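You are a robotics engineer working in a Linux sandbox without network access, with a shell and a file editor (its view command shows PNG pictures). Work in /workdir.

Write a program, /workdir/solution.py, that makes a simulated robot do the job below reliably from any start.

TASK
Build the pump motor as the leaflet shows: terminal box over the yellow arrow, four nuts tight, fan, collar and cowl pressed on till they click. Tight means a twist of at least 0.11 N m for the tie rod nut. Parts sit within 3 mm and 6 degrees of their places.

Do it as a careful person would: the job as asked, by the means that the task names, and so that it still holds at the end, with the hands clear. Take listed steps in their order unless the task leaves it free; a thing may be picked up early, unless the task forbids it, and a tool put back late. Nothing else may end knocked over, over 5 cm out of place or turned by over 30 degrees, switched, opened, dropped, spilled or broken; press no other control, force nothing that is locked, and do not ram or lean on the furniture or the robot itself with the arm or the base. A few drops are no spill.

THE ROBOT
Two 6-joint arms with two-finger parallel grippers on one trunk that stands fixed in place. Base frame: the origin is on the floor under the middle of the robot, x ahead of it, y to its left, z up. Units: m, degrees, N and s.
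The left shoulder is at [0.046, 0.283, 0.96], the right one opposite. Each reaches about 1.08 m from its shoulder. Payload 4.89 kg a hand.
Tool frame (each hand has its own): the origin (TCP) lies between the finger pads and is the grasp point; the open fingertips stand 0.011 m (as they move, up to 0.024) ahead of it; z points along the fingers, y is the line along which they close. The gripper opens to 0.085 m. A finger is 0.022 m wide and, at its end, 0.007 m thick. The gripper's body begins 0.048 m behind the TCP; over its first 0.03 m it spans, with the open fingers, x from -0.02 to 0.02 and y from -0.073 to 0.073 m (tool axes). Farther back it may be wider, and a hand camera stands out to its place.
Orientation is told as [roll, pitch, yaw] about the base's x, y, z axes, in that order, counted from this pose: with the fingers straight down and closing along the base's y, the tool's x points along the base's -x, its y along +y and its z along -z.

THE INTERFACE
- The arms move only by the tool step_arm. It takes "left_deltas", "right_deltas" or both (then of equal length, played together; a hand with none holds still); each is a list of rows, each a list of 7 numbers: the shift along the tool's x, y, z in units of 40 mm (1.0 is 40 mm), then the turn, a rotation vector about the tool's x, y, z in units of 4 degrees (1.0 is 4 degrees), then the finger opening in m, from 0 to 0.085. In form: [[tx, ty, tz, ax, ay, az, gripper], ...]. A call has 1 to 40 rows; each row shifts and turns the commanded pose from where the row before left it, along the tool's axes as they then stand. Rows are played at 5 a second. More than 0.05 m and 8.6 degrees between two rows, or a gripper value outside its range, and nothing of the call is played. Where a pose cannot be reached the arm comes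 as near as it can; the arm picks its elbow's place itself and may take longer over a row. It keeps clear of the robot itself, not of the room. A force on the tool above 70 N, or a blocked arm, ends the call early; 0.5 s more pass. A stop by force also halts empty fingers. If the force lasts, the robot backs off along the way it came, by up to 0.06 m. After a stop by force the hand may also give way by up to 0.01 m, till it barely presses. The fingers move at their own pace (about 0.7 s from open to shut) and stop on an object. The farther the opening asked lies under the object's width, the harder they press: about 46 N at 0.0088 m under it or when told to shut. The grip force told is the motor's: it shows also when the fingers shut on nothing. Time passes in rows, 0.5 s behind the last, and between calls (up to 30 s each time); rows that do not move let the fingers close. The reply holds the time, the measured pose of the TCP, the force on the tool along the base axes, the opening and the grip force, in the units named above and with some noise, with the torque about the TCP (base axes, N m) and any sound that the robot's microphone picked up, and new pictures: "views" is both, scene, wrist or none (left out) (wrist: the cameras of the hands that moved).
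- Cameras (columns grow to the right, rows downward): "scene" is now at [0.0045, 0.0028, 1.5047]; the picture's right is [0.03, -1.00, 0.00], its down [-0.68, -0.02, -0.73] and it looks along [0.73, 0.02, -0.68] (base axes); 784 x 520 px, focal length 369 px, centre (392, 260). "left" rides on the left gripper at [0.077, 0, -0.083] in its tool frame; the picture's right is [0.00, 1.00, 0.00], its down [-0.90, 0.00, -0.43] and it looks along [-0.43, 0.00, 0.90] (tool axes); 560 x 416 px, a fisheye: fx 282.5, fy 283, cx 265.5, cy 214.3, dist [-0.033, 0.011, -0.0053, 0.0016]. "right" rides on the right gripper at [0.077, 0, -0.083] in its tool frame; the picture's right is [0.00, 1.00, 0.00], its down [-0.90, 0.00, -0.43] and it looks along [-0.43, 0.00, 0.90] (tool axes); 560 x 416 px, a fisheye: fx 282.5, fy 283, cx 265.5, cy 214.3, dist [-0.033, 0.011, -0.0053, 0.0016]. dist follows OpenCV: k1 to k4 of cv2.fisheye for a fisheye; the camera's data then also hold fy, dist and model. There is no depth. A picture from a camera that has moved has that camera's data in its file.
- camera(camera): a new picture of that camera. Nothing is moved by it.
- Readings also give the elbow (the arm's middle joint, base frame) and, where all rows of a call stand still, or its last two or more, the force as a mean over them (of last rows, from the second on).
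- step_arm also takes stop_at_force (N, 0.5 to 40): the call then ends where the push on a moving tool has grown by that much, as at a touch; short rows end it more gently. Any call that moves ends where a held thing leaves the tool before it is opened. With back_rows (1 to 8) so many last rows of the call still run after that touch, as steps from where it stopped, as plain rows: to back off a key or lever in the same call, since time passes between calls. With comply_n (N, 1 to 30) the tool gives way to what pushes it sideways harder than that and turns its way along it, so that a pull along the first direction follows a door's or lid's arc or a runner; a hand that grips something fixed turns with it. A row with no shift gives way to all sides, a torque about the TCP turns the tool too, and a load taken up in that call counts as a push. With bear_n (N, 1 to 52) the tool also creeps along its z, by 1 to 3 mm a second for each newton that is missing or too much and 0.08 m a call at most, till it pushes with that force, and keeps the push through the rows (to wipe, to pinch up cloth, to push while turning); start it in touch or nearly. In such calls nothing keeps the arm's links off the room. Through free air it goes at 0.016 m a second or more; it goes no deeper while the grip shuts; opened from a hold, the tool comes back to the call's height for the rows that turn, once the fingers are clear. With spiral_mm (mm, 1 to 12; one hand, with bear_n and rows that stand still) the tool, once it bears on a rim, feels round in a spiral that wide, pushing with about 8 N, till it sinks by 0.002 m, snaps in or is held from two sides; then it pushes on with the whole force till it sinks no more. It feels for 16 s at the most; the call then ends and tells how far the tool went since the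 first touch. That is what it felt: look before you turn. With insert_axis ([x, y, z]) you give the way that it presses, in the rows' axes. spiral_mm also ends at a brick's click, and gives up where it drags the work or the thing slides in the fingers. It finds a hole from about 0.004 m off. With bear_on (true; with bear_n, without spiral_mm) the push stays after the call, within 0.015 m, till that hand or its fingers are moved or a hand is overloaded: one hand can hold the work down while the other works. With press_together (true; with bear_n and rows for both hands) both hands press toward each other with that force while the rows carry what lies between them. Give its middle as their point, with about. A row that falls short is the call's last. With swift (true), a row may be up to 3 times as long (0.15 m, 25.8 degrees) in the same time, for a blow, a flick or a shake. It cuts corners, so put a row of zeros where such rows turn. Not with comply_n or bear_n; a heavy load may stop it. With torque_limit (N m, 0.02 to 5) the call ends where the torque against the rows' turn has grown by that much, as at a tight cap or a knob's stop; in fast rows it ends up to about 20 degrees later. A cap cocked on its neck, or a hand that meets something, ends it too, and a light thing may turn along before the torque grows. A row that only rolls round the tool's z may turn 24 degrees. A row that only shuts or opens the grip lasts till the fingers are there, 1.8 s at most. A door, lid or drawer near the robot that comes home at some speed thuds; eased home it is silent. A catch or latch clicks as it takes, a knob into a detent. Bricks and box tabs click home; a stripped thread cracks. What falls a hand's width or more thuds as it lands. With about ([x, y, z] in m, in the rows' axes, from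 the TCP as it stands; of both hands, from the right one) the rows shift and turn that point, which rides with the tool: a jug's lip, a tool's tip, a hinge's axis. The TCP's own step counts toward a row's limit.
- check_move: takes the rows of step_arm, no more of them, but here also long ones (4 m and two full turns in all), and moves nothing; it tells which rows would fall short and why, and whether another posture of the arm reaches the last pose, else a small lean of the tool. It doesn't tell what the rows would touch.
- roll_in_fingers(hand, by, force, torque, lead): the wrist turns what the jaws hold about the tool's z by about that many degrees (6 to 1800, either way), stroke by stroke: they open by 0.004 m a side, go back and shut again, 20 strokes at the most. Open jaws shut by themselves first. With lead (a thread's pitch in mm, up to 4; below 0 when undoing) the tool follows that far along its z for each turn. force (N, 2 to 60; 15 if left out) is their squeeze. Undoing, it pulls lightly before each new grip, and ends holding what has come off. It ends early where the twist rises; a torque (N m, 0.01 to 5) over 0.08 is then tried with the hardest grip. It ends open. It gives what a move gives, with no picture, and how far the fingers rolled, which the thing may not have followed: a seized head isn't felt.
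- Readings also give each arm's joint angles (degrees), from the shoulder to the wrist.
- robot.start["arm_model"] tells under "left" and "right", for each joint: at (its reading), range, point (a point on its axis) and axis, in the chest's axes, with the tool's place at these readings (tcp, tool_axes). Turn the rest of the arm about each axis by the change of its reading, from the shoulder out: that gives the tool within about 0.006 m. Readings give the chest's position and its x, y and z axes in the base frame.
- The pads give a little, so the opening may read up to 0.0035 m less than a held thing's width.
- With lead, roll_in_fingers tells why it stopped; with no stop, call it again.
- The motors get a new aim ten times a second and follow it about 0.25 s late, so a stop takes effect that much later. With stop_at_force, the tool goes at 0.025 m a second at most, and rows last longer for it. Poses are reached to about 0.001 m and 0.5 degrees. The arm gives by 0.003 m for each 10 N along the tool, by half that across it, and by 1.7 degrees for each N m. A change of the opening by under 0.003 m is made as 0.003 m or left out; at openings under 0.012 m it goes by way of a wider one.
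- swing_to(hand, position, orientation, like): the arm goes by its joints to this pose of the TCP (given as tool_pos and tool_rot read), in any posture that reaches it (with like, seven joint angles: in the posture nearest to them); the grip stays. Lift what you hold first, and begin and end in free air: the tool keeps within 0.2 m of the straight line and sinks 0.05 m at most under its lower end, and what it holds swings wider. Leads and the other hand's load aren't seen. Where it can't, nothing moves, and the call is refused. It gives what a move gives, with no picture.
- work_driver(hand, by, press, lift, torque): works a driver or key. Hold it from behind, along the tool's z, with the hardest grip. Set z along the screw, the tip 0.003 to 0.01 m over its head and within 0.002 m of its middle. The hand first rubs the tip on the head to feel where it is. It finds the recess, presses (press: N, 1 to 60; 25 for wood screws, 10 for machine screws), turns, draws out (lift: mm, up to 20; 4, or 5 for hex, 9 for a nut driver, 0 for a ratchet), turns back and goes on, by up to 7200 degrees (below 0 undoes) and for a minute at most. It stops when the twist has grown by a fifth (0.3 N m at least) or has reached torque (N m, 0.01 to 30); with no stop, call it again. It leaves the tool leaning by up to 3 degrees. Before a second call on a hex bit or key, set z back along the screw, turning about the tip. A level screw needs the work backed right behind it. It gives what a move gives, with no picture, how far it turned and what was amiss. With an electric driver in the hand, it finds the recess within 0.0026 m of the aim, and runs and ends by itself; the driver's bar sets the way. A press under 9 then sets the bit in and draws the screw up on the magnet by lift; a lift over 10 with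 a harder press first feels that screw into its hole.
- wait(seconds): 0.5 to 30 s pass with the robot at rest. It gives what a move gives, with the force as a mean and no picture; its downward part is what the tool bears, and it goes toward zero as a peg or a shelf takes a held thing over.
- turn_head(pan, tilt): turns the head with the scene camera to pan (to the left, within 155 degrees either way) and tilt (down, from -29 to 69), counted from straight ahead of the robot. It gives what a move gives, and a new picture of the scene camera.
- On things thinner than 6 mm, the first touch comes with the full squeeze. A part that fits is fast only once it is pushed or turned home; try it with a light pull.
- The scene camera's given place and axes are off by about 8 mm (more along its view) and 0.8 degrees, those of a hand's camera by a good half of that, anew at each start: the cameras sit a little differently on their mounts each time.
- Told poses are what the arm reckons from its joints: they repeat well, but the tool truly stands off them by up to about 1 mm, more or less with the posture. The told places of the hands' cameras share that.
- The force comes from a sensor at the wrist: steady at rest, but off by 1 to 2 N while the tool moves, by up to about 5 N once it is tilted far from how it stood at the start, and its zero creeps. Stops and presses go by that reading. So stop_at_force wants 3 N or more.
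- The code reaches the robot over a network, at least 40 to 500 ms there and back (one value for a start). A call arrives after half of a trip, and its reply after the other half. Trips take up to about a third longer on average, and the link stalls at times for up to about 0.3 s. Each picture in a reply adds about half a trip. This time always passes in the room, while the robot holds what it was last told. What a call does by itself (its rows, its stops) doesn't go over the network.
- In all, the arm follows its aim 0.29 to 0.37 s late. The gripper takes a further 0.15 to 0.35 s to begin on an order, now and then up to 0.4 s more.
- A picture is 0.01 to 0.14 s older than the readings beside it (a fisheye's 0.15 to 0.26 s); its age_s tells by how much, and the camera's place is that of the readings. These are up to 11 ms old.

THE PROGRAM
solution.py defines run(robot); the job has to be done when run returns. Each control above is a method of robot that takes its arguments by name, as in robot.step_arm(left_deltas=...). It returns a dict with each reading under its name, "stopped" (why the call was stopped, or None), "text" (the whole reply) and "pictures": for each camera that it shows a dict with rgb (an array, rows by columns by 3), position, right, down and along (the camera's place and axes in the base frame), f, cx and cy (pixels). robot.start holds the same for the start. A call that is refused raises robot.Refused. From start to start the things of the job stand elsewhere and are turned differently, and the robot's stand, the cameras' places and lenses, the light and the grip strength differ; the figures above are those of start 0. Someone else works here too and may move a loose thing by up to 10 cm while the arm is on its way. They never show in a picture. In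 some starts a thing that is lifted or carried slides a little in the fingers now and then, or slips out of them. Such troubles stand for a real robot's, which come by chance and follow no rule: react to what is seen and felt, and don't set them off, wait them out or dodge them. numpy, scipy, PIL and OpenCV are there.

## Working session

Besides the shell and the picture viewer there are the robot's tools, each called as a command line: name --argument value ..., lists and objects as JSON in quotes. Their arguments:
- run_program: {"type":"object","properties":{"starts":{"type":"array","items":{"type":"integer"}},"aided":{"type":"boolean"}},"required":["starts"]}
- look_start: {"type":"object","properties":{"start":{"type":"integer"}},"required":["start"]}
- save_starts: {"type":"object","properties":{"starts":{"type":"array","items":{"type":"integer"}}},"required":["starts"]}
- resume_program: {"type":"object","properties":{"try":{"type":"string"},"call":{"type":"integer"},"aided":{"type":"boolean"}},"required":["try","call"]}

Start 0 reads:
time_s: 0.0
left_tool_pos: [0.5074, 0.2386, 1.0936]
left_tool_rot: [0.0, 0.0, 0.0]
left_ft_force: [0.0, 0.0, 0.0]
left_torque: [0.0, 0.0, 0.0]
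left_gripper_width: 0.0851
left_finger_force: 0.1
left_joint angles: [5.9, -3.4, 0.0, 100.6, 97.2, 90.0, 5.9]
left_elbow: [0.0337, 0.4159, 1.3841]
right_tool_pos: [0.5032, -0.2459, 1.0873]
right_tool_rot: [0.0, 0.0, 0.0]
right_ft_force: [0.0, 0.0, 0.0]
right_torque: [0.0, 0.0, 0.0]
right_gripper_width: 0.0851
right_finger_force: 0.0
right_joint angles: [5.1, -4.2, 0.0, 102.2, 98.0, 90.0, 5.1]
right_elbow: [0.0282, -0.416, 1.3838]
chest position: [-0.0, 0.0001, 0.9599]
chest axes: [[1.0, -0.0002, 0.0], [0.0002, 1.0, 0.0], [0.0, 0.0, 1.0]]
head pan, tilt: [1.8, 43.0]
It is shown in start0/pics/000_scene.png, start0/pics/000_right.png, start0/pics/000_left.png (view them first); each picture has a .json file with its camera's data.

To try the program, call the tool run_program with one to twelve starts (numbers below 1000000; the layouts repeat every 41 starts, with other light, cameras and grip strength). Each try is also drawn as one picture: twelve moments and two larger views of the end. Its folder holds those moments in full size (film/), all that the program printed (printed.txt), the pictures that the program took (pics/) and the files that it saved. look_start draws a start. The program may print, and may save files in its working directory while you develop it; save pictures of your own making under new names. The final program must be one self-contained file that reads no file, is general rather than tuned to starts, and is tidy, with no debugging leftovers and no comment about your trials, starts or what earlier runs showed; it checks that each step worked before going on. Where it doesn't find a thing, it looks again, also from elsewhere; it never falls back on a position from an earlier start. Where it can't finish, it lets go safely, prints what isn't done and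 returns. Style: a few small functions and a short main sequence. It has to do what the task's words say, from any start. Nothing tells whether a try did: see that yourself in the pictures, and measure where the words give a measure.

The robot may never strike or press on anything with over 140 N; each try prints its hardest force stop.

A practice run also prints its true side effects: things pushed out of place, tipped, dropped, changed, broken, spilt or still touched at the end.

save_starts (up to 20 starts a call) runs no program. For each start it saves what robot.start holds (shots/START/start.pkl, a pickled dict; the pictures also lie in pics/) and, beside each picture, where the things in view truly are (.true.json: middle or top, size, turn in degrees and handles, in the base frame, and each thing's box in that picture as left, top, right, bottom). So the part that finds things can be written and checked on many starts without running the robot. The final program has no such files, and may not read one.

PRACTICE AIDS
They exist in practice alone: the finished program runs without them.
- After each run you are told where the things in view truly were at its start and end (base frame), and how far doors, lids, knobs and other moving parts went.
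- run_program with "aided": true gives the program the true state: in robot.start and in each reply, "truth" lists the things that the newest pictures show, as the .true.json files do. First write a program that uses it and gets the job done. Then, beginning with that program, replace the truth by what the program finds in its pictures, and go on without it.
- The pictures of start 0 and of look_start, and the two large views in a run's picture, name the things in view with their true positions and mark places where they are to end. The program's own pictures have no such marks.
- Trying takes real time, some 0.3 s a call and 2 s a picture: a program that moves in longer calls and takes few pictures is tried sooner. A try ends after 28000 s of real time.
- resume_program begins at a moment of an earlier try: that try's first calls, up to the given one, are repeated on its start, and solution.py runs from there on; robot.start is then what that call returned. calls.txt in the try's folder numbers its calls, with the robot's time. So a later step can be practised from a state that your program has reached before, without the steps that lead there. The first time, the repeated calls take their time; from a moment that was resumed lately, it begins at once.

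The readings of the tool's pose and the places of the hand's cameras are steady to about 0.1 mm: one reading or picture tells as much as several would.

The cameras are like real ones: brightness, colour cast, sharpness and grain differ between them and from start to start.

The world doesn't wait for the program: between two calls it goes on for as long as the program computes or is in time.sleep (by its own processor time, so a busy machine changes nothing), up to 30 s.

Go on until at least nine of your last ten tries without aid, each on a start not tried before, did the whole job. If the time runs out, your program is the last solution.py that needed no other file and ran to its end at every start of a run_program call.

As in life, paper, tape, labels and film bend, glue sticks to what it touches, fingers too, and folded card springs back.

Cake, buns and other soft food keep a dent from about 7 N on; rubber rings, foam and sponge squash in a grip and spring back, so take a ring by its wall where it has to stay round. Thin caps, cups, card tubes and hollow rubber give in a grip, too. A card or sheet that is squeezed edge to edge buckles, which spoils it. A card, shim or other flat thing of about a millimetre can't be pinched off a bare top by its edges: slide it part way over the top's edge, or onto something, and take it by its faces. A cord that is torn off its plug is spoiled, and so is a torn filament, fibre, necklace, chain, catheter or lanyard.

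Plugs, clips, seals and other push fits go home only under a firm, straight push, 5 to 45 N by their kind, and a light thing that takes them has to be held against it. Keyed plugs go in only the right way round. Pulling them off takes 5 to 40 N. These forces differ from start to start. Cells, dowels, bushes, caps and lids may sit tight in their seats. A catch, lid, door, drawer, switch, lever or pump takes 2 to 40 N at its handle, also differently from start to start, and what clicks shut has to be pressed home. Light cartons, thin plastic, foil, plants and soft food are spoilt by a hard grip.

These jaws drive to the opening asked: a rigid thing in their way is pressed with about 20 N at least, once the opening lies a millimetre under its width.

```bash
cd /workdir; ls -laR . | head -50; cat start0/pics/*.json; nproc; python3 -V; free -g
```

```text
.:
total 16
drwxr-xr-x  4 agent agent 4096 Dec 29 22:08 .
drwxr-xr-x 22 root  root  4096 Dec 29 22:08 ..
drwxr-xr-x  2 agent agent 4096 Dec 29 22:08 pics
drwxr-xr-x  3 agent agent 4096 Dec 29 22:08 start0

./pics:
total 8
drwxr-xr-x 2 agent agent 4096 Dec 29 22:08 .
drwxr-xr-x 4 agent agent 4096 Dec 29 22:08 ..

./start0:
total 12
drwxr-xr-x 3 agent agent 4096 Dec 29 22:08 .
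drwxr-xr-x 4 agent agent 4096 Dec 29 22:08 ..
drwxr-xr-x 2 agent agent 4096 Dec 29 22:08 pics

./start0/pics:
total 1224
drwxr-xr-x 2 agent agent   4096 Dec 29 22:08 .
drwxr-xr-x 3 agent agent   4096 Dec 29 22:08 ..
-rw-r--r-- 1 agent agent    268 Jan  1  1970 000_left.json
-rw-r--r-- 1 agent agent 303585 Jan  1  1970 000_left.png
-rw-r--r-- 1 agent agent    272 Jan  1  1970 000_right.json
-rw-r--r-- 1 agent agent 282269 Jan  1  1970 000_right.png
-rw-r--r-- 1 agent agent    198 Jan  1  1970 000_scene.json
-rw-r--r-- 1 agent agent 639693 Jan  1  1970 000_scene.png
{"position": [0.4307, 0.2396, 1.1763], "right": [0.0013, 1.0, 0.0], "down": [0.9025, -0.0011, 0.4306], "along": [0.4306, -0.0004, -0.9025], "f": 282.5, "cx": 265.5, "cy": 214.3, "fy": 283.0, "dist": [-0.033, 0.011, -0.0053, 0.0016], "model": "fisheye", "age_s": 0.226}{"position": [0.4262, -0.2461, 1.1706], "right": [0.0009, 1.0, 0.0003], "down": [0.9029, -0.0009, 0.4298], "along": [0.4298, -0.0001, -0.9029], "f": 282.5, "cx": 265.5, "cy": 214.3, "fy": 283.0, "dist": [-0.033, 0.011, -0.0053, 0.0016], "model": "fisheye", "age_s": 0.185}{"position": [0.0045, 0.0028, 1.5047], "right": [0.0305, -0.9995, 0.0], "down": [-0.6819, -0.0208, -0.7311], "along": [0.7308, 0.0223, -0.6822], "f": 368.7, "cx": 392.0, "cy": 260.0, "age_s": 0.042}2
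Python 3.13.15
               total        used        free      shared  buff/cache   available
Mem:               3           0           3           0           0           3
Swap:              0           0           0
```

View /workdir/start0/pics/000_scene.png

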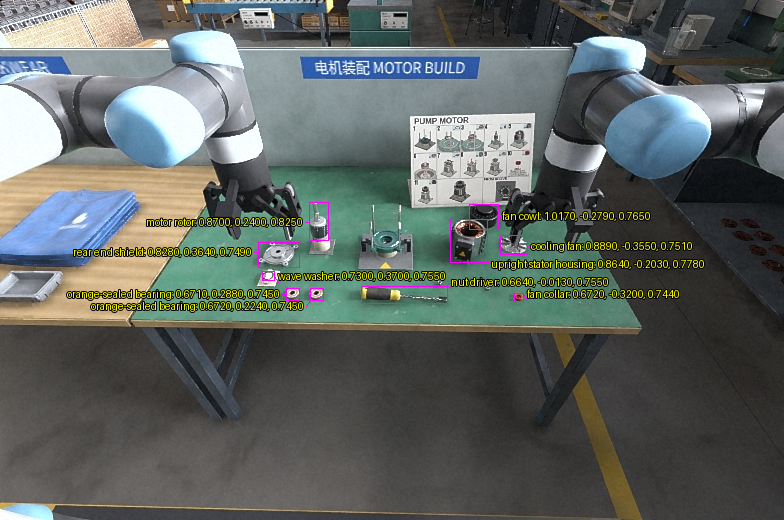

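View /workdir/start0/pics/000_right.png

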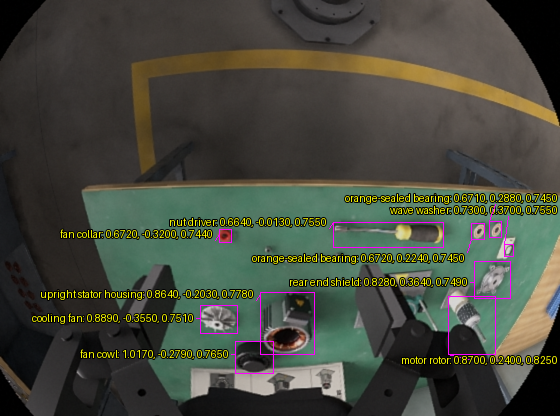

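View /workdir/start0/pics/000_left.png

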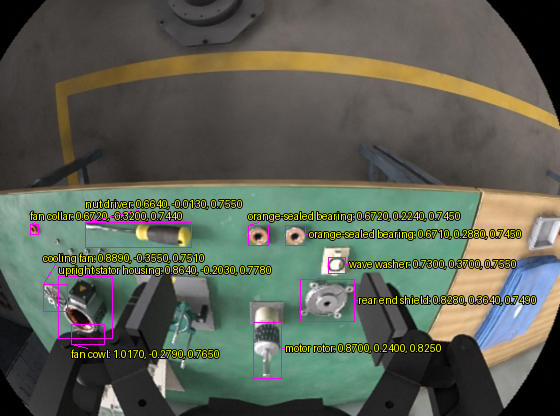

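save_starts --starts '[0,1,2,3,4,5,6,7,8,9,10,11,12,13,14,15,16,17,18,19]'

```text
shots/0: start.pkl, pics/000_scene.true.json, pics/000_right.true.json, pics/000_left.true.json
shots/1: start.pkl, pics/000_scene.true.json, pics/000_right.true.json, pics/000_left.true.json
shots/2: start.pkl, pics/000_scene.true.json, pics/000_right.true.json, pics/000_left.true.json
shots/3: start.pkl, pics/000_scene.true.json, pics/000_right.true.json, pics/000_left.true.json
shots/4: start.pkl, pics/000_scene.true.json, pics/000_right.true.json, pics/000_left.true.json
shots/5: start.pkl, pics/000_scene.true.json, pics/000_right.true.json, pics/000_left.true.json
shots/6: start.pkl, pics/000_scene.true.json, pics/000_right.true.json, pics/000_left.true.json
shots/7: start.pkl, pics/000_scene.true.json, pics/000_right.true.json, pics/000_left.true.json
shots/8: start.pkl, pics/000_scene.true.json, pics/000_right.true.json, pics/000_left.true.json
shots/9: start.pkl, pics/000_scene.true.json, pics/000_right.true.json, pics/000_left.true.json
shots/10: start.pkl, pics/000_scene.true.json, pics/000_right.true.json, pics/000_left.true.json
shots/11: start.pkl, pics/000_scene.true.json, pics/000_right.true.json, pics/000_left.true.json
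shots/12: start.pkl, pics/000_scene.true.json, pics/000_right.true.json, pics/000_left.true.json
shots/13: start.pkl, pics/000_scene.true.json, pics/000_right.true.json, pics/000_left.true.json
shots/14: start.pkl, pics/000_scene.true.json, pics/000_right.true.json, pics/000_left.true.json
shots/15: start.pkl, pics/000_scene.true.json, pics/000_right.true.json, pics/000_left.true.json
shots/16: start.pkl, pics/000_scene.true.json, pics/000_right.true.json, pics/000_left.true.json
shots/17: start.pkl, pics/000_scene.true.json, pics/000_right.true.json, pics/000_left.true.json
shots/18: start.pkl, pics/000_scene.true.json, pics/000_right.true.json, pics/000_left.true.json
shots/19: start.pkl, pics/000_scene.true.json, pics/000_right.true.json, pics/000_left.true.json
```

```bash
cd /workdir; ls shots/0 shots/0/pics; cat shots/0/pics/000_scene.true.json; echo; python3 -c "
import pickle
d=pickle.load(open('shots/0/start.pkl','rb'))
for k,v in d.items():
    if k=='pictures':
        for c,p in v.items(): print(c,{a:(b if a!='rgb' else b.shape) for a,b in p.items()})
    else: print(k,':',v)
"
```

```text
shots/0:
pics
start.pkl

shots/0/pics:
000_left.json
000_left.png
000_left.true.json
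000_right.json
000_right.png
000_right.true.json
000_scene.json
000_scene.png
000_scene.true.json
{"time_s": 0.0, "things": [{"name": "wave washer", "centre": [0.73, 0.37, 0.755], "size": [0.034, 0.034, 0.002], "yaw": -90.0, "tilt": 0, "foot_top_z": [0.754, 0.756], "box": [262, 271, 274, 280]}, {"name": "orange-sealed bearing", "centre": [0.672, 0.224, 0.745], "size": [0.035, 0.035, 0.011], "yaw": -96.0, "tilt": 0, "foot_top_z": [0.74, 0.751], "box": [310, 288, 323, 300]}, {"name": "orange-sealed bearing", "centre": [0.671, 0.288, 0.745], "size": [0.035, 0.035, 0.011], "yaw": -119.0, "tilt": 0, "foot_top_z": [0.74, 0.751], "box": [286, 288, 299, 300]}, {"name": "motor rotor", "centre": [0.87, 0.24, 0.825], "size": [0.051, 0.051, 0.16], "yaw": -90.0, "tilt": 0, "foot_top_z": [0.745, 0.905], "box": [309, 202, 328, 240]}, {"name": "upright stator housing", "centre": [0.864, -0.203, 0.778], "size": [0.104, 0.128, 0.076], "yaw": -109.0, "tilt": 0, "foot_top_z": [0.74, 0.816], "box": [450, 219, 487, 262]}, {"name": "rear end shield", "centre": [0.828, 0.364, 0.749], "size": [0.094, 0.094, 0.019], "yaw": -100.0, "tilt": 0, "foot_top_z": [0.74, 0.759], "box": [258, 242, 299, 267]}, {"name": "cooling fan", "centre": [0.889, -0.355, 0.751], "size": [0.078, 0.078, 0.022], "yaw": -91.0, "tilt": 0, "foot_top_z": [0.74, 0.762], "box": [500, 235, 527, 254]}, {"name": "fan collar", "centre": [0.672, -0.32, 0.744], "size": [0.022, 0.022, 0.008], "yaw": -84.0, "tilt": 0, "foot_top_z": [0.74, 0.748], "box": [514, 293, 523, 301]}, {"name": "fan cowl", "centre": [1.017, -0.279, 0.765], "size": [0.092, 0.092, 0.05], "yaw": -93.0, "tilt": 0, "foot_top_z": [0.74, 0.79], "box": [469, 204, 498, 229]}, {"name": "nut driver", "centre": [0.664, -0.013, 0.755], "size": [0.229, 0.034, 0.03], "yaw": -94.0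, "tilt": 0, "foot_top_z": [0.74, 0.77], "handles": [[0.668, 0.054, 0.755]], "box": [361, 286, 447, 303]}]}
stopped : None
text : time_s: 0.0
left_tool_pos: [0.5074, 0.2386, 1.0936]
left_tool_rot: [0.0, 0.0, 0.0]
left_ft_force: [0.0, 0.0, 0.0]
left_torque: [0.0, 0.0, 0.0]
left_gripper_width: 0.0851
left_finger_force: 0.1
left_joint angles: [5.9, -3.4, 0.0, 100.6, 97.2, 90.0, 5.9]
left_elbow: [0.0337, 0.4159, 1.3841]
right_tool_pos: [0.5032, -0.2459, 1.0873]
right_tool_rot: [0.0, 0.0, 0.0]
right_ft_force: [0.0, 0.0, 0.0]
right_torque: [0.0, 0.0, 0.0]
right_gripper_width: 0.0851
right_finger_force: 0.0
right_joint angles: [5.1, -4.2, 0.0, 102.2, 98.0, 90.0, 5.1]
right_elbow: [0.0282, -0.416, 1.3838]
chest position: [-0.0, 0.0001, 0.9599]
chest axes: [[1.0, -0.0002, 0.0], [0.0002, 1.0, 0.0], [0.0, 0.0, 1.0]]
head pan, tilt: [1.8, 43.0]
time_s : 0.0
left_tool_pos : [0.5074, 0.2386, 1.0936]
left_tool_rot : [0.0, 0.0, 0.0]
left_ft_force : [0.0, 0.0, 0.0]
left_torque : [0.0, 0.0, 0.0]
left_gripper_width : 0.0851
left_finger_force : 0.1
left_joint angles : [5.9, -3.4, 0.0, 100.6, 97.2, 90.0, 5.9]
left_elbow : [0.0337, 0.4159, 1.3841]
right_tool_pos : [0.5032, -0.2459, 1.0873]
right_tool_rot : [0.0, 0.0, 0.0]
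right_ft_force : [0.0, 0.0, 0.0]
right_torque : [0.0, 0.0, 0.0]
right_gripper_width : 0.0851
right_finger_force : 0.0
right_joint angles : [5.1, -4.2, 0.0, 102.2, 98.0, 90.0, 5.1]
right_elbow : [0.0282, -0.416, 1.3838]
chest position : [-0.0, 0.0001, 0.9599]
chest axes : [[1.0, -0.0002, 0.0], [0.0002, 1.0, 0.0], [0.0, 0.0, 1.0]]
head pan, tilt : [1.8, 43.0]
scene {'position': array([0.0045, 0.0028, 1.5047]), 'right': array([ 0.0305, -0.9995,  0.    ]), 'down': array([-0.6819, -0.0208, -0.7311]), 'along': array([ 0.7308,  0.0223, -0.6822]), 'f': 368.7, 'cx': 392.0, 'cy': 260.0, 'age_s': 0.042, 'rgb': (520, 784, 3)}
right {'position': array([ 0.4262, -0.2461,  1.1706]), 'right': array([9.e-04, 1.e+00, 3.e-04]), 'down': array([ 9.029e-01, -9.000e-04,  4.298e-01]), 'along': array([ 4.298e-01, -1.000e-04, -9.029e-01]), 'f': 282.5, 'cx': 265.5, 'cy': 214.3, 'fy': 283.0, 'dist': array([-0.033 ,  0.011 , -0.0053,  0.0016]), 'model': 'fisheye', 'age_s': 0.185, 'rgb': (416, 560, 3)}
left {'position': array([0.4307, 0.2396, 1.1763]), 'right': array([0.0013, 1.    , 0.    ]), 'down': array([ 0.9025, -0.0011,  0.4306]), 'along': array([ 4.306e-01, -4.000e-04, -9.025e-01]), 'f': 282.5, 'cx': 265.5, 'cy': 214.3, 'fy': 283.0, 'dist': array([-0.033 ,  0.011 , -0.0053,  0.0016]), 'model': 'fisheye', 'age_s': 0.226, 'rgb': (416, 560, 3)}
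arm_model : {'left': {'at': [5.94, -3.44, 0.0, 100.56, 97.15, 90.01, 5.93], 'range': [[-170.0, 170.0], [-95.0, 112.0], [0.0, 0.0], [2.0, 164.0], [-66.0, 273.0], [-170.0, 170.0], [-175.0, 175.0]], 'point': [[0.06, 0.42, 0.0], [0.0457, 0.2827, 0.0], [0.0457, 0.2827, 0.0], [0.0339, 0.4157, 0.4242], [0.4208, 0.3754, 0.3756], [0.4077, 0.2491, 0.3756], [0.5072, 0.2388, 0.2757]], 'axis': [[0.0, 0.0, -1.0], [0.1035, 0.9946, 0.0], [0.0, 0.0, 0.0], [0.1035, 0.9946, 0.0], [-0.1035, -0.9946, 0.0], [0.9946, -0.1035, 0.0005], [-0.0005, -0.0001, 1.0]], 'slides': [False, False, False, False, False, False, False], 'tcp': [0.5073, 0.2388, 0.1336], 'tool_axes': [[-1.0, 0.0002, -0.0005], [0.0002, 1.0, 0.0001], [0.0005, 0.0001, -1.0]]}, 'right': {'at': [5.09, -4.21, 0.0, 102.19, 97.95, 89.97, 5.09], 'range': [[-170.0, 170.0], [-95.0, 112.0], [0.0, 0.0], [2.0, 164.0], [-66.0, 273.0], [-170.0, 170.0], [-175.0, 175.0]], 'point': [[0.06, -0.42, 0.0], [0.0477, -0.2825, 0.0], [0.0477, -0.2825, 0.0], [0.0283, -0.4158, 0.4239], [0.415, -0.3813, 0.3694], [0.4037, -0.2548, 0.3694], [0.5033, -0.2459, 0.2693]], 'axis': [[0.0, 0.0, 1.0], [-0.0888, 0.996, 0.0], [0.0, 0.0, 0.0], [-0.0888, 0.996, 0.0], [0.0888, -0.996, 0.0], [-0.9961, -0.0888, 0.0006], [-0.0006, 0.0004, -1.0]], 'slides': [False, False, False, False, False, False, False], 'tcp': [0.5032, -0.2458, 0.1273], 'tool_axes': [[-1.0, 0.0, 0.0006], [0.0, 1.0, 0.0004], [-0.0006, 0.0004, -1.0]]}}
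```

save_starts --starts '[20,21,22,23,24,25,26,27,28,29,30,31,32,33,34,35,36,37,38,39]'

```text
shots/20: start.pkl, pics/000_scene.true.json, pics/000_right.true.json, pics/000_left.true.json
shots/21: start.pkl, pics/000_scene.true.json, pics/000_right.true.json, pics/000_left.true.json
shots/22: start.pkl, pics/000_scene.true.json, pics/000_right.true.json, pics/000_left.true.json
shots/23: start.pkl, pics/000_scene.true.json, pics/000_right.true.json, pics/000_left.true.json
shots/24: start.pkl, pics/000_scene.true.json, pics/000_right.true.json, pics/000_left.true.json
shots/25: start.pkl, pics/000_scene.true.json, pics/000_right.true.json, pics/000_left.true.json
shots/26: start.pkl, pics/000_scene.true.json, pics/000_right.true.json, pics/000_left.true.json
shots/27: start.pkl, pics/000_scene.true.json, pics/000_right.true.json, pics/000_left.true.json
shots/28: start.pkl, pics/000_scene.true.json, pics/000_right.true.json, pics/000_left.true.json
shots/29: start.pkl, pics/000_scene.true.json, pics/000_right.true.json, pics/000_left.true.json
shots/30: start.pkl, pics/000_scene.true.json, pics/000_right.true.json, pics/000_left.true.json
shots/31: start.pkl, pics/000_scene.true.json, pics/000_right.true.json, pics/000_left.true.json
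shots/32: start.pkl, pics/000_scene.true.json, pics/000_right.true.json, pics/000_left.true.json
shots/33: start.pkl, pics/000_scene.true.json, pics/000_right.true.json, pics/000_left.true.json
shots/34: start.pkl, pics/000_scene.true.json, pics/000_right.true.json, pics/000_left.true.json
shots/35: start.pkl, pics/000_scene.true.json, pics/000_right.true.json, pics/000_left.true.json
shots/36: start.pkl, pics/000_scene.true.json, pics/000_right.true.json, pics/000_left.true.json
shots/37: start.pkl, pics/000_scene.true.json, pics/000_right.true.json, pics/000_left.true.json
shots/38: start.pkl, pics/000_scene.true.json, pics/000_right.true.json, pics/000_left.true.json
shots/39: start.pkl, pics/000_scene.true.json, pics/000_right.true.json, pics/000_left.true.json
```

```bash
cd /workdir; python3 -c "
import json,glob
import numpy as np
for s in range(40):
    d={}
    for c in ['scene','left','right']:
        for t in json.load(open(f'shots/{s}/pics/000_{c}.true.json'))['things']:
            d[(t['name'],tuple(t['centre']))]=t
    print(s,' | '.join('%s %.3f %.3f %.3f y%d'%(k[0].split()[-1][:5],*t['centre'],t['yaw']) for k,t in sorted(d.items())))
"
python3 -c "
from PIL import Image
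im=Image.new('RGB',(784*2,520*3))
for i in range(6):
    im.paste(Image.open(f'shots/{i}/pics/000_scene.png'),((i%2)*784,(i//2)*520))
im.save('/tmp/m.png')
im=Image.open('shots/0/pics/000_scene.png').crop((240,100,560,320)).resize((1600,1100),Image.LANCZOS); im.save('/tmp/c.png')
"
```

```text
0 fan 0.889 -0.355 0.751 y-91 | colla 0.672 -0.320 0.744 y-84 | cowl 1.017 -0.279 0.765 y-93 | rotor 0.870 0.240 0.825 y-90 | drive 0.664 -0.013 0.755 y-94 | beari 0.671 0.288 0.745 y-119 | beari 0.672 0.224 0.745 y-96 | shiel 0.828 0.364 0.749 y-100 | housi 0.864 -0.203 0.778 y-109 | washe 0.730 0.370 0.755 y-90
1 fan 0.890 -0.354 0.751 y-83 | colla 0.666 -0.280 0.744 y-86 | cowl 1.016 -0.303 0.765 y-107 | rotor 0.870 0.240 0.825 y-90 | drive 0.676 0.064 0.755 y-64 | beari 0.687 0.216 0.745 y-61 | beari 0.688 0.308 0.745 y-60 | shiel 0.825 0.356 0.749 y-114 | nut 0.624 -0.232 0.745 y-30 | housi 0.842 -0.106 0.778 y-106 | washe 0.730 0.370 0.755 y-90
2 fan 0.818 -0.258 0.751 y-101 | colla 0.627 -0.226 0.744 y-87 | cowl 1.042 -0.313 0.765 y-72 | rotor 0.870 0.240 0.825 y-90 | drive 0.703 0.062 0.755 y-71 | beari 0.675 0.215 0.745 y-110 | beari 0.769 0.287 0.745 y-70 | shiel 0.957 0.348 0.749 y-99 | nut 0.675 -0.080 0.745 y-107 | nut 0.750 -0.153 0.745 y-59 | housi 0.966 -0.149 0.778 y-64 | washe 0.730 0.370 0.755 y-90
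3 fan 0.839 -0.241 0.751 y-112 | colla 0.783 -0.333 0.744 y-77 | cowl 1.007 -0.291 0.765 y-105 | rotor 0.870 0.240 0.825 y-90 | drive 0.639 0.048 0.755 y-85 | beari 0.648 0.227 0.745 y-55 | beari 0.781 0.160 0.745 y-58 | shiel 0.913 0.416 0.749 y-56 | housi 0.859 -0.109 0.778 y-78 | washe 0.730 0.370 0.755 y-90
4 fan 0.859 -0.358 0.751 y-84 | colla 0.782 -0.313 0.744 y-85 | cowl 1.005 -0.335 0.765 y-111 | rotor 0.870 0.240 0.825 y-90 | drive 0.669 0.072 0.755 y-95 | beari 0.707 0.281 0.745 y-126 | beari 0.774 0.199 0.745 y-105 | shiel 0.954 0.351 0.749 y-52 | housi 0.985 -0.134 0.778 y-114 | washe 0.730 0.370 0.755 y-90
5 fan 0.895 -0.282 0.751 y-102 | colla 0.731 -0.252 0.744 y-127 | cowl 1.020 -0.275 0.765 y-71 | rotor 0.870 0.240 0.825 y-90 | drive 0.722 0.061 0.755 y-73 | beari 0.621 0.150 0.745 y-79 | beari 0.807 0.325 0.745 y-124 | shiel 0.932 0.401 0.749 y-112 | nut 0.642 -0.002 0.745 y-110 | nut 0.788 -0.173 0.745 y-81 | nut 0.794 -0.229 0.745 y-33 | nut 0.825 -0.297 0.745 y-67 | housi 0.940 -0.078 0.778 y-131 | washe 0.730 0.370 0.755 y-90
6 fan 0.837 -0.335 0.751 y-60 | colla 0.791 -0.241 0.744 y-83 | cowl 0.997 -0.349 0.765 y-83 | rotor 0.870 0.240 0.825 y-90 | drive 0.684 -0.024 0.755 y-88 | beari 0.666 0.181 0.745 y-63 | beari 0.795 0.332 0.745 y-117 | shiel 0.838 0.426 0.749 y-85 | nut 0.636 -0.107 0.745 y-99 | nut 0.683 -0.271 0.745 y-51 | housi 0.911 -0.157 0.778 y-103 | washe 0.730 0.370 0.755 y-90
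7 fan 0.877 -0.327 0.751 y-103 | colla 0.684 -0.205 0.744 y-59 | cowl 1.015 -0.298 0.765 y-115 | rotor 0.870 0.240 0.825 y-90 | drive 0.688 -0.008 0.755 y-86 | beari 0.740 0.278 0.745 y-54 | beari 0.749 0.150 0.745 y-95 | shiel 0.840 0.427 0.749 y-77 | housi 0.910 -0.120 0.778 y-134 | washe 0.730 0.370 0.755 y-90
8 fan 0.852 -0.281 0.751 y-68 | colla 0.731 -0.242 0.744 y-91 | cowl 1.002 -0.269 0.765 y-88 | rotor 0.870 0.240 0.825 y-90 | beari 0.741 0.211 0.745 y-100 | beari 0.760 0.303 0.745 y-97 | shiel 0.855 0.395 0.749 y-78 | nut 0.689 -0.123 0.745 y-122 | nut 0.715 -0.171 0.745 y-89 | nut 0.731 -0.127 0.745 y-94 | nut 0.782 -0.108 0.745 y-62 | housi 0.931 -0.125 0.778 y-66 | washe 0.730 0.370 0.755 y-90
9 fan 0.860 -0.309 0.751 y-105 | colla 0.736 -0.358 0.744 y-115 | cowl 1.014 -0.288 0.765 y-121 | rotor 0.870 0.240 0.825 y-90 | drive 0.717 0.052 0.755 y-102 | beari 0.693 0.293 0.745 y-55 | beari 0.789 0.213 0.745 y-71 | shiel 0.960 0.357 0.749 y-106 | nut 0.677 -0.117 0.745 y-76 | nut 0.681 -0.180 0.745 y-58 | nut 0.781 -0.279 0.745 y-15 | housi 0.934 -0.138 0.778 y-107 | washe 0.730 0.370 0.755 y-90
10 fan 0.859 -0.309 0.751 y-78 | colla 0.621 -0.201 0.744 y-104 | cowl 1.007 -0.310 0.765 y-83 | rotor 0.870 0.240 0.825 y-90 | drive 0.653 0.041 0.755 y-83 | beari 0.705 0.203 0.745 y-101 | beari 0.729 0.094 0.745 y-100 | shiel 0.922 0.422 0.749 y-67 | housi 0.937 -0.169 0.778 y-94 | washe 0.730 0.370 0.755 y-90
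11 fan 0.868 -0.341 0.751 y-93 | colla 0.772 -0.383 0.744 y-87 | cowl 0.996 -0.316 0.765 y-87 | rotor 0.870 0.240 0.825 y-90 | drive 0.681 -0.006 0.755 y-91 | beari 0.644 0.192 0.745 y-117 | beari 0.803 0.272 0.745 y-118 | shiel 0.958 0.347 0.749 y-113 | nut 0.694 -0.178 0.745 y-76 | nut 0.788 -0.307 0.745 y-26 | nut 0.810 -0.196 0.745 y-32 | housi 0.978 -0.142 0.778 y-62 | washe 0.730 0.370 0.755 y-90
12 fan 0.855 -0.298 0.751 y-113 | colla 0.624 -0.198 0.744 y-127 | cowl 1.017 -0.325 0.765 y-102 | rotor 0.870 0.240 0.825 y-90 | drive 0.629 0.008 0.755 y-89 | beari 0.682 0.295 0.745 y-115 | beari 0.692 0.125 0.745 y-81 | shiel 1.002 0.411 0.749 y-68 | nut 0.683 -0.142 0.745 y-41 | housi 0.858 -0.146 0.778 y-76 | washe 0.730 0.370 0.755 y-90
13 fan 0.828 -0.345 0.751 y-110 | colla 0.636 -0.250 0.744 y-98 | cowl 1.007 -0.299 0.765 y-97 | rotor 0.870 0.240 0.825 y-90 | drive 0.670 0.024 0.755 y-65 | beari 0.629 0.184 0.745 y-112 | beari 0.798 0.176 0.745 y-62 | shiel 0.939 0.386 0.749 y-76 | housi 0.913 -0.144 0.778 y-134 | washe 0.730 0.370 0.755 y-90
14 fan 0.888 -0.339 0.751 y-93 | colla 0.702 -0.363 0.744 y-123 | cowl 1.011 -0.333 0.765 y-78 | rotor 0.870 0.240 0.825 y-90 | drive 0.650 0.122 0.755 y-79 | beari 0.743 0.090 0.745 y-101 | beari 0.842 0.351 0.745 y-114 | shiel 1.007 0.321 0.749 y-56 | nut 0.630 -0.154 0.745 y-34 | nut 0.689 -0.053 0.745 y-117 | housi 0.872 -0.127 0.778 y-117 | washe 0.730 0.370 0.755 y-90
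15 fan 0.899 -0.376 0.751 y-103 | colla 0.660 -0.224 0.744 y-74 | cowl 0.989 -0.225 0.765 y-96 | rotor 0.870 0.240 0.825 y-90 | beari 0.664 0.218 0.745 y-106 | beari 0.688 0.304 0.745 y-81 | shiel 0.943 0.384 0.749 y-46 | housi 0.979 -0.053 0.778 y-125 | washe 0.730 0.370 0.755 y-90
16 fan 0.881 -0.361 0.751 y-87 | colla 0.678 -0.328 0.744 y-88 | cowl 1.007 -0.288 0.765 y-85 | rotor 0.870 0.240 0.825 y-90 | beari 0.689 0.177 0.745 y-57 | beari 0.794 0.138 0.745 y-84 | shiel 0.938 0.348 0.749 y-91 | housi 0.863 -0.111 0.778 y-92 | washe 0.730 0.370 0.755 y-90
17 fan 0.866 -0.274 0.751 y-121 | colla 0.664 -0.271 0.744 y-59 | cowl 0.993 -0.340 0.765 y-87 | rotor 0.870 0.240 0.825 y-90 | drive 0.646 0.128 0.755 y-93 | beari 0.729 0.171 0.745 y-105 | beari 0.798 0.180 0.745 y-91 | shiel 0.823 0.418 0.749 y-80 | nut 0.696 -0.118 0.745 y-84 | nut 0.727 -0.067 0.745 y-96 | nut 0.754 -0.143 0.745 y-61 | nut 0.768 -0.097 0.745 y-64 | housi 0.936 -0.112 0.778 y-131 | washe 0.730 0.370 0.755 y-90
18 fan 0.906 -0.339 0.751 y-78 | colla 0.715 -0.345 0.744 y-108 | cowl 1.036 -0.294 0.765 y-103 | rotor 0.870 0.240 0.825 y-90 | drive 0.727 0.036 0.755 y-95 | beari 0.686 0.210 0.745 y-63 | beari 0.707 0.299 0.745 y-62 | shiel 0.965 0.336 0.749 y-90 | nut 0.669 -0.102 0.745 y-102 | housi 0.951 -0.101 0.778 y-130 | washe 0.730 0.370 0.755 y-90
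19 fan 0.857 -0.320 0.751 y-101 | colla 0.715 -0.255 0.744 y-57 | cowl 1.006 -0.297 0.765 y-96 | rotor 0.870 0.240 0.825 y-90 | beari 0.680 0.184 0.745 y-112 | beari 0.683 0.260 0.745 y-112 | shiel 0.881 0.357 0.749 y-61 | nut 0.661 -0.131 0.745 y-88 | nut 0.750 -0.184 0.745 y-54 | housi 0.988 -0.150 0.778 y-76 | washe 0.730 0.370 0.755 y-90
20 fan 0.864 -0.312 0.751 y-129 | colla 0.731 -0.274 0.744 y-96 | cowl 1.025 -0.288 0.765 y-70 | rotor 0.870 0.240 0.825 y-90 | beari 0.724 0.195 0.745 y-81 | beari 0.817 0.175 0.745 y-65 | shiel 0.959 0.348 0.749 y-50 | nut 0.609 -0.132 0.745 y-54 | housi 0.863 -0.108 0.778 y-113 | washe 0.730 0.370 0.755 y-90
21 fan 0.831 -0.340 0.751 y-111 | colla 0.806 -0.206 0.744 y-69 | cowl 1.015 -0.311 0.765 y-114 | rotor 0.870 0.240 0.825 y-90 | drive 0.700 0.043 0.755 y-84 | beari 0.738 0.270 0.745 y-101 | beari 0.795 0.279 0.745 y-76 | shiel 0.833 0.427 0.749 y-44 | housi 0.997 -0.079 0.778 y-118 | washe 0.730 0.370 0.755 y-90
22 fan 0.875 -0.348 0.751 y-125 | colla 0.818 -0.223 0.744 y-72 | cowl 1.013 -0.309 0.765 y-67 | rotor 0.870 0.240 0.825 y-90 | drive 0.714 0.054 0.755 y-93 | beari 0.626 0.192 0.745 y-64 | beari 0.755 0.212 0.745 y-78 | shiel 0.950 0.361 0.749 y-98 | housi 0.965 -0.149 0.778 y-84 | washe 0.730 0.370 0.755 y-90
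23 fan 0.887 -0.345 0.751 y-65 | colla 0.637 -0.291 0.744 y-73 | cowl 1.020 -0.175 0.765 y-118 | rotor 0.870 0.240 0.825 y-90 | drive 0.676 0.047 0.755 y-72 | beari 0.784 0.285 0.745 y-78 | beari 0.801 0.195 0.745 y-105 | shiel 1.008 0.280 0.749 y-73 | nut 0.632 -0.180 0.745 y-53 | housi 0.845 -0.206 0.778 y-109 | washe 0.730 0.370 0.755 y-90
24 fan 0.828 -0.334 0.751 y-76 | colla 0.710 -0.235 0.744 y-85 | cowl 1.049 -0.264 0.765 y-69 | rotor 0.870 0.240 0.825 y-90 | drive 0.664 0.141 0.755 y-97 | beari 0.746 0.299 0.745 y-56 | beari 0.779 0.138 0.745 y-82 | shiel 0.895 0.382 0.749 y-90 | nut 0.637 -0.110 0.745 y-81 | nut 0.675 -0.034 0.745 y-108 | nut 0.696 -0.117 0.745 y-102 | housi 0.831 -0.190 0.778 y-93 | washe 0.730 0.370 0.755 y-90
25 fan 0.828 -0.243 0.751 y-116 | colla 0.625 -0.237 0.744 y-126 | cowl 1.038 -0.312 0.765 y-77 | rotor 0.870 0.240 0.825 y-90 | drive 0.663 -0.090 0.755 y-107 | beari 0.667 0.248 0.745 y-99 | beari 0.740 0.147 0.745 y-92 | shiel 0.923 0.413 0.749 y-97 | nut 0.740 -0.108 0.745 y-78 | nut 0.742 -0.187 0.745 y-53 | housi 0.915 -0.090 0.778 y-117 | washe 0.730 0.370 0.755 y-90
26 fan 0.808 -0.266 0.751 y-91 | colla 0.644 -0.284 0.744 y-98 | cowl 1.004 -0.316 0.765 y-94 | rotor 0.870 0.240 0.825 y-90 | drive 0.631 0.114 0.755 y-84 | beari 0.742 0.273 0.745 y-85 | beari 0.795 0.187 0.745 y-78 | shiel 0.988 0.314 0.749 y-95 | nut 0.613 -0.133 0.745 y-16 | housi 0.912 -0.100 0.778 y-103 | washe 0.730 0.370 0.755 y-90
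27 fan 0.885 -0.379 0.751 y-77 | colla 0.819 -0.222 0.744 y-106 | cowl 1.023 -0.239 0.765 y-102 | rotor 0.870 0.240 0.825 y-90 | beari 0.678 0.221 0.745 y-69 | beari 0.757 0.200 0.745 y-81 | shiel 0.904 0.395 0.749 y-95 | nut 0.667 -0.152 0.745 y-104 | housi 0.955 -0.108 0.778 y-91 | washe 0.730 0.370 0.755 y-90
28 fan 0.861 -0.378 0.751 y-67 | colla 0.799 -0.290 0.744 y-85 | cowl 1.004 -0.217 0.765 y-94 | rotor 0.870 0.240 0.825 y-90 | drive 0.666 0.110 0.755 y-83 | beari 0.762 0.281 0.745 y-108 | beari 0.800 0.142 0.745 y-73 | shiel 0.893 0.423 0.749 y-115 | nut 0.671 -0.144 0.745 y-32 | nut 0.738 -0.228 0.745 y-58 | nut 0.748 -0.033 0.745 y-46 | housi 0.854 -0.151 0.778 y-102 | washe 0.730 0.370 0.755 y-90
29 fan 0.896 -0.265 0.751 y-103 | colla 0.806 -0.289 0.744 y-127 | cowl 1.032 -0.187 0.765 y-83 | rotor 0.870 0.240 0.825 y-90 | drive 0.664 0.057 0.755 y-70 | beari 0.700 0.233 0.745 y-53 | beari 0.807 0.280 0.745 y-107 | shiel 0.989 0.323 0.749 y-119 | nut 0.664 -0.128 0.745 y-48 | nut 0.711 -0.236 0.745 y-36 | nut 0.717 -0.081 0.745 y-75 | nut 0.738 -0.114 0.745 y-64 | housi 0.842 -0.112 0.778 y-105 | washe 0.730 0.370 0.755 y-90
30 fan 0.809 -0.325 0.751 y-91 | colla 0.848 -0.226 0.744 y-53 | cowl 1.013 -0.339 0.765 y-73 | rotor 0.870 0.240 0.825 y-90 | drive 0.637 -0.017 0.755 y-81 | beari 0.669 0.168 0.745 y-80 | beari 0.789 0.257 0.745 y-58 | shiel 0.979 0.366 0.749 y-53 | nut 0.673 -0.234 0.745 y-83 | housi 0.948 -0.120 0.778 y-82 | washe 0.730 0.370 0.755 y-90
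31 fan 0.850 -0.289 0.751 y-61 | colla 0.696 -0.225 0.744 y-66 | cowl 1.017 -0.282 0.765 y-107 | rotor 0.870 0.240 0.825 y-90 | drive 0.658 0.025 0.755 y-81 | beari 0.726 0.308 0.745 y-90 | beari 0.785 0.193 0.745 y-103 | shiel 0.828 0.404 0.749 y-104 | housi 0.955 -0.101 0.778 y-83 | washe 0.730 0.370 0.755 y-90
32 fan 0.856 -0.291 0.751 y-82 | colla 0.697 -0.325 0.744 y-91 | cowl 1.008 -0.287 0.765 y-79 | rotor 0.870 0.240 0.825 y-90 | drive 0.677 -0.056 0.755 y-91 | beari 0.701 0.305 0.745 y-54 | beari 0.740 0.229 0.745 y-67 | shiel 0.971 0.335 0.749 y-105 | nut 0.681 -0.270 0.745 y-14 | housi 0.961 -0.149 0.778 y-99 | washe 0.730 0.370 0.755 y-90
33 fan 0.817 -0.312 0.751 y-84 | colla 0.870 -0.384 0.744 y-104 | cowl 1.010 -0.295 0.765 y-80 | rotor 0.870 0.240 0.825 y-90 | drive 0.638 0.041 0.755 y-90 | beari 0.710 0.215 0.745 y-97 | beari 0.795 0.196 0.745 y-116 | shiel 0.931 0.392 0.749 y-98 | nut 0.628 -0.150 0.745 y-27 | nut 0.679 -0.192 0.745 y-53 | nut 0.754 -0.123 0.745 y-50 | nut 0.760 -0.020 0.745 y-111 | housi 0.923 -0.160 0.778 y-93 | washe 0.730 0.370 0.755 y-90
34 fan 0.838 -0.366 0.751 y-57 | colla 0.715 -0.259 0.744 y-58 | cowl 0.998 -0.333 0.765 y-84 | rotor 0.870 0.240 0.825 y-90 | beari 0.705 0.308 0.745 y-54 | beari 0.726 0.220 0.745 y-87 | shiel 0.833 0.348 0.749 y-91 | housi 0.946 -0.102 0.778 y-64 | washe 0.730 0.370 0.755 y-90
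35 fan 0.821 -0.352 0.751 y-69 | colla 0.616 -0.224 0.744 y-112 | cowl 1.000 -0.322 0.765 y-94 | rotor 0.870 0.240 0.825 y-90 | drive 0.663 -0.029 0.755 y-84 | beari 0.668 0.208 0.745 y-93 | beari 0.736 0.158 0.745 y-68 | shiel 0.898 0.416 0.749 y-106 | nut 0.797 -0.166 0.745 y-77 | housi 0.973 -0.154 0.778 y-109 | washe 0.730 0.370 0.755 y-90
36 fan 0.904 -0.309 0.751 y-96 | colla 0.850 -0.236 0.744 y-93 | cowl 1.029 -0.302 0.765 y-75 | rotor 0.870 0.240 0.825 y-90 | drive 0.648 -0.050 0.755 y-82 | beari 0.724 0.249 0.745 y-81 | beari 0.801 0.263 0.745 y-106 | shiel 0.838 0.375 0.749 y-99 | nut 0.618 -0.223 0.745 y-54 | nut 0.703 -0.137 0.745 y-102 | nut 0.756 0.001 0.745 y-119 | nut 0.815 -0.222 0.745 y-58 | housi 0.872 -0.090 0.778 y-108 | washe 0.730 0.370 0.755 y-90
37 fan 0.839 -0.307 0.751 y-87 | colla 0.623 -0.301 0.744 y-88 | cowl 1.031 -0.311 0.765 y-122 | rotor 0.870 0.240 0.825 y-90 | beari 0.771 0.301 0.745 y-114 | beari 0.787 0.212 0.745 y-102 | shiel 0.902 0.425 0.749 y-105 | nut 0.648 -0.130 0.745 y-82 | nut 0.727 -0.130 0.745 y-74 | nut 0.796 -0.173 0.745 y-111 | housi 0.941 -0.173 0.778 y-92 | washe 0.730 0.370 0.755 y-90
38 fan 0.878 -0.375 0.751 y-59 | colla 0.716 -0.365 0.744 y-108 | cowl 1.010 -0.302 0.765 y-88 | rotor 0.870 0.240 0.825 y-90 | drive 0.699 0.055 0.755 y-80 | beari 0.736 0.305 0.745 y-105 | beari 0.796 0.153 0.745 y-53 | shiel 0.913 0.371 0.749 y-49 | housi 0.854 -0.174 0.778 y-88 | washe 0.730 0.370 0.755 y-90
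39 fan 0.820 -0.352 0.751 y-104 | colla 0.690 -0.231 0.744 y-99 | cowl 1.026 -0.337 0.765 y-88 | rotor 0.870 0.240 0.825 y-90 | drive 0.675 0.047 0.755 y-74 | beari 0.685 0.198 0.745 y-99 | beari 0.781 0.236 0.745 y-103 | shiel 0.882 0.434 0.749 y-107 | housi 0.960 -0.140 0.778 y-69 | washe 0.730 0.370 0.755 y-90
```

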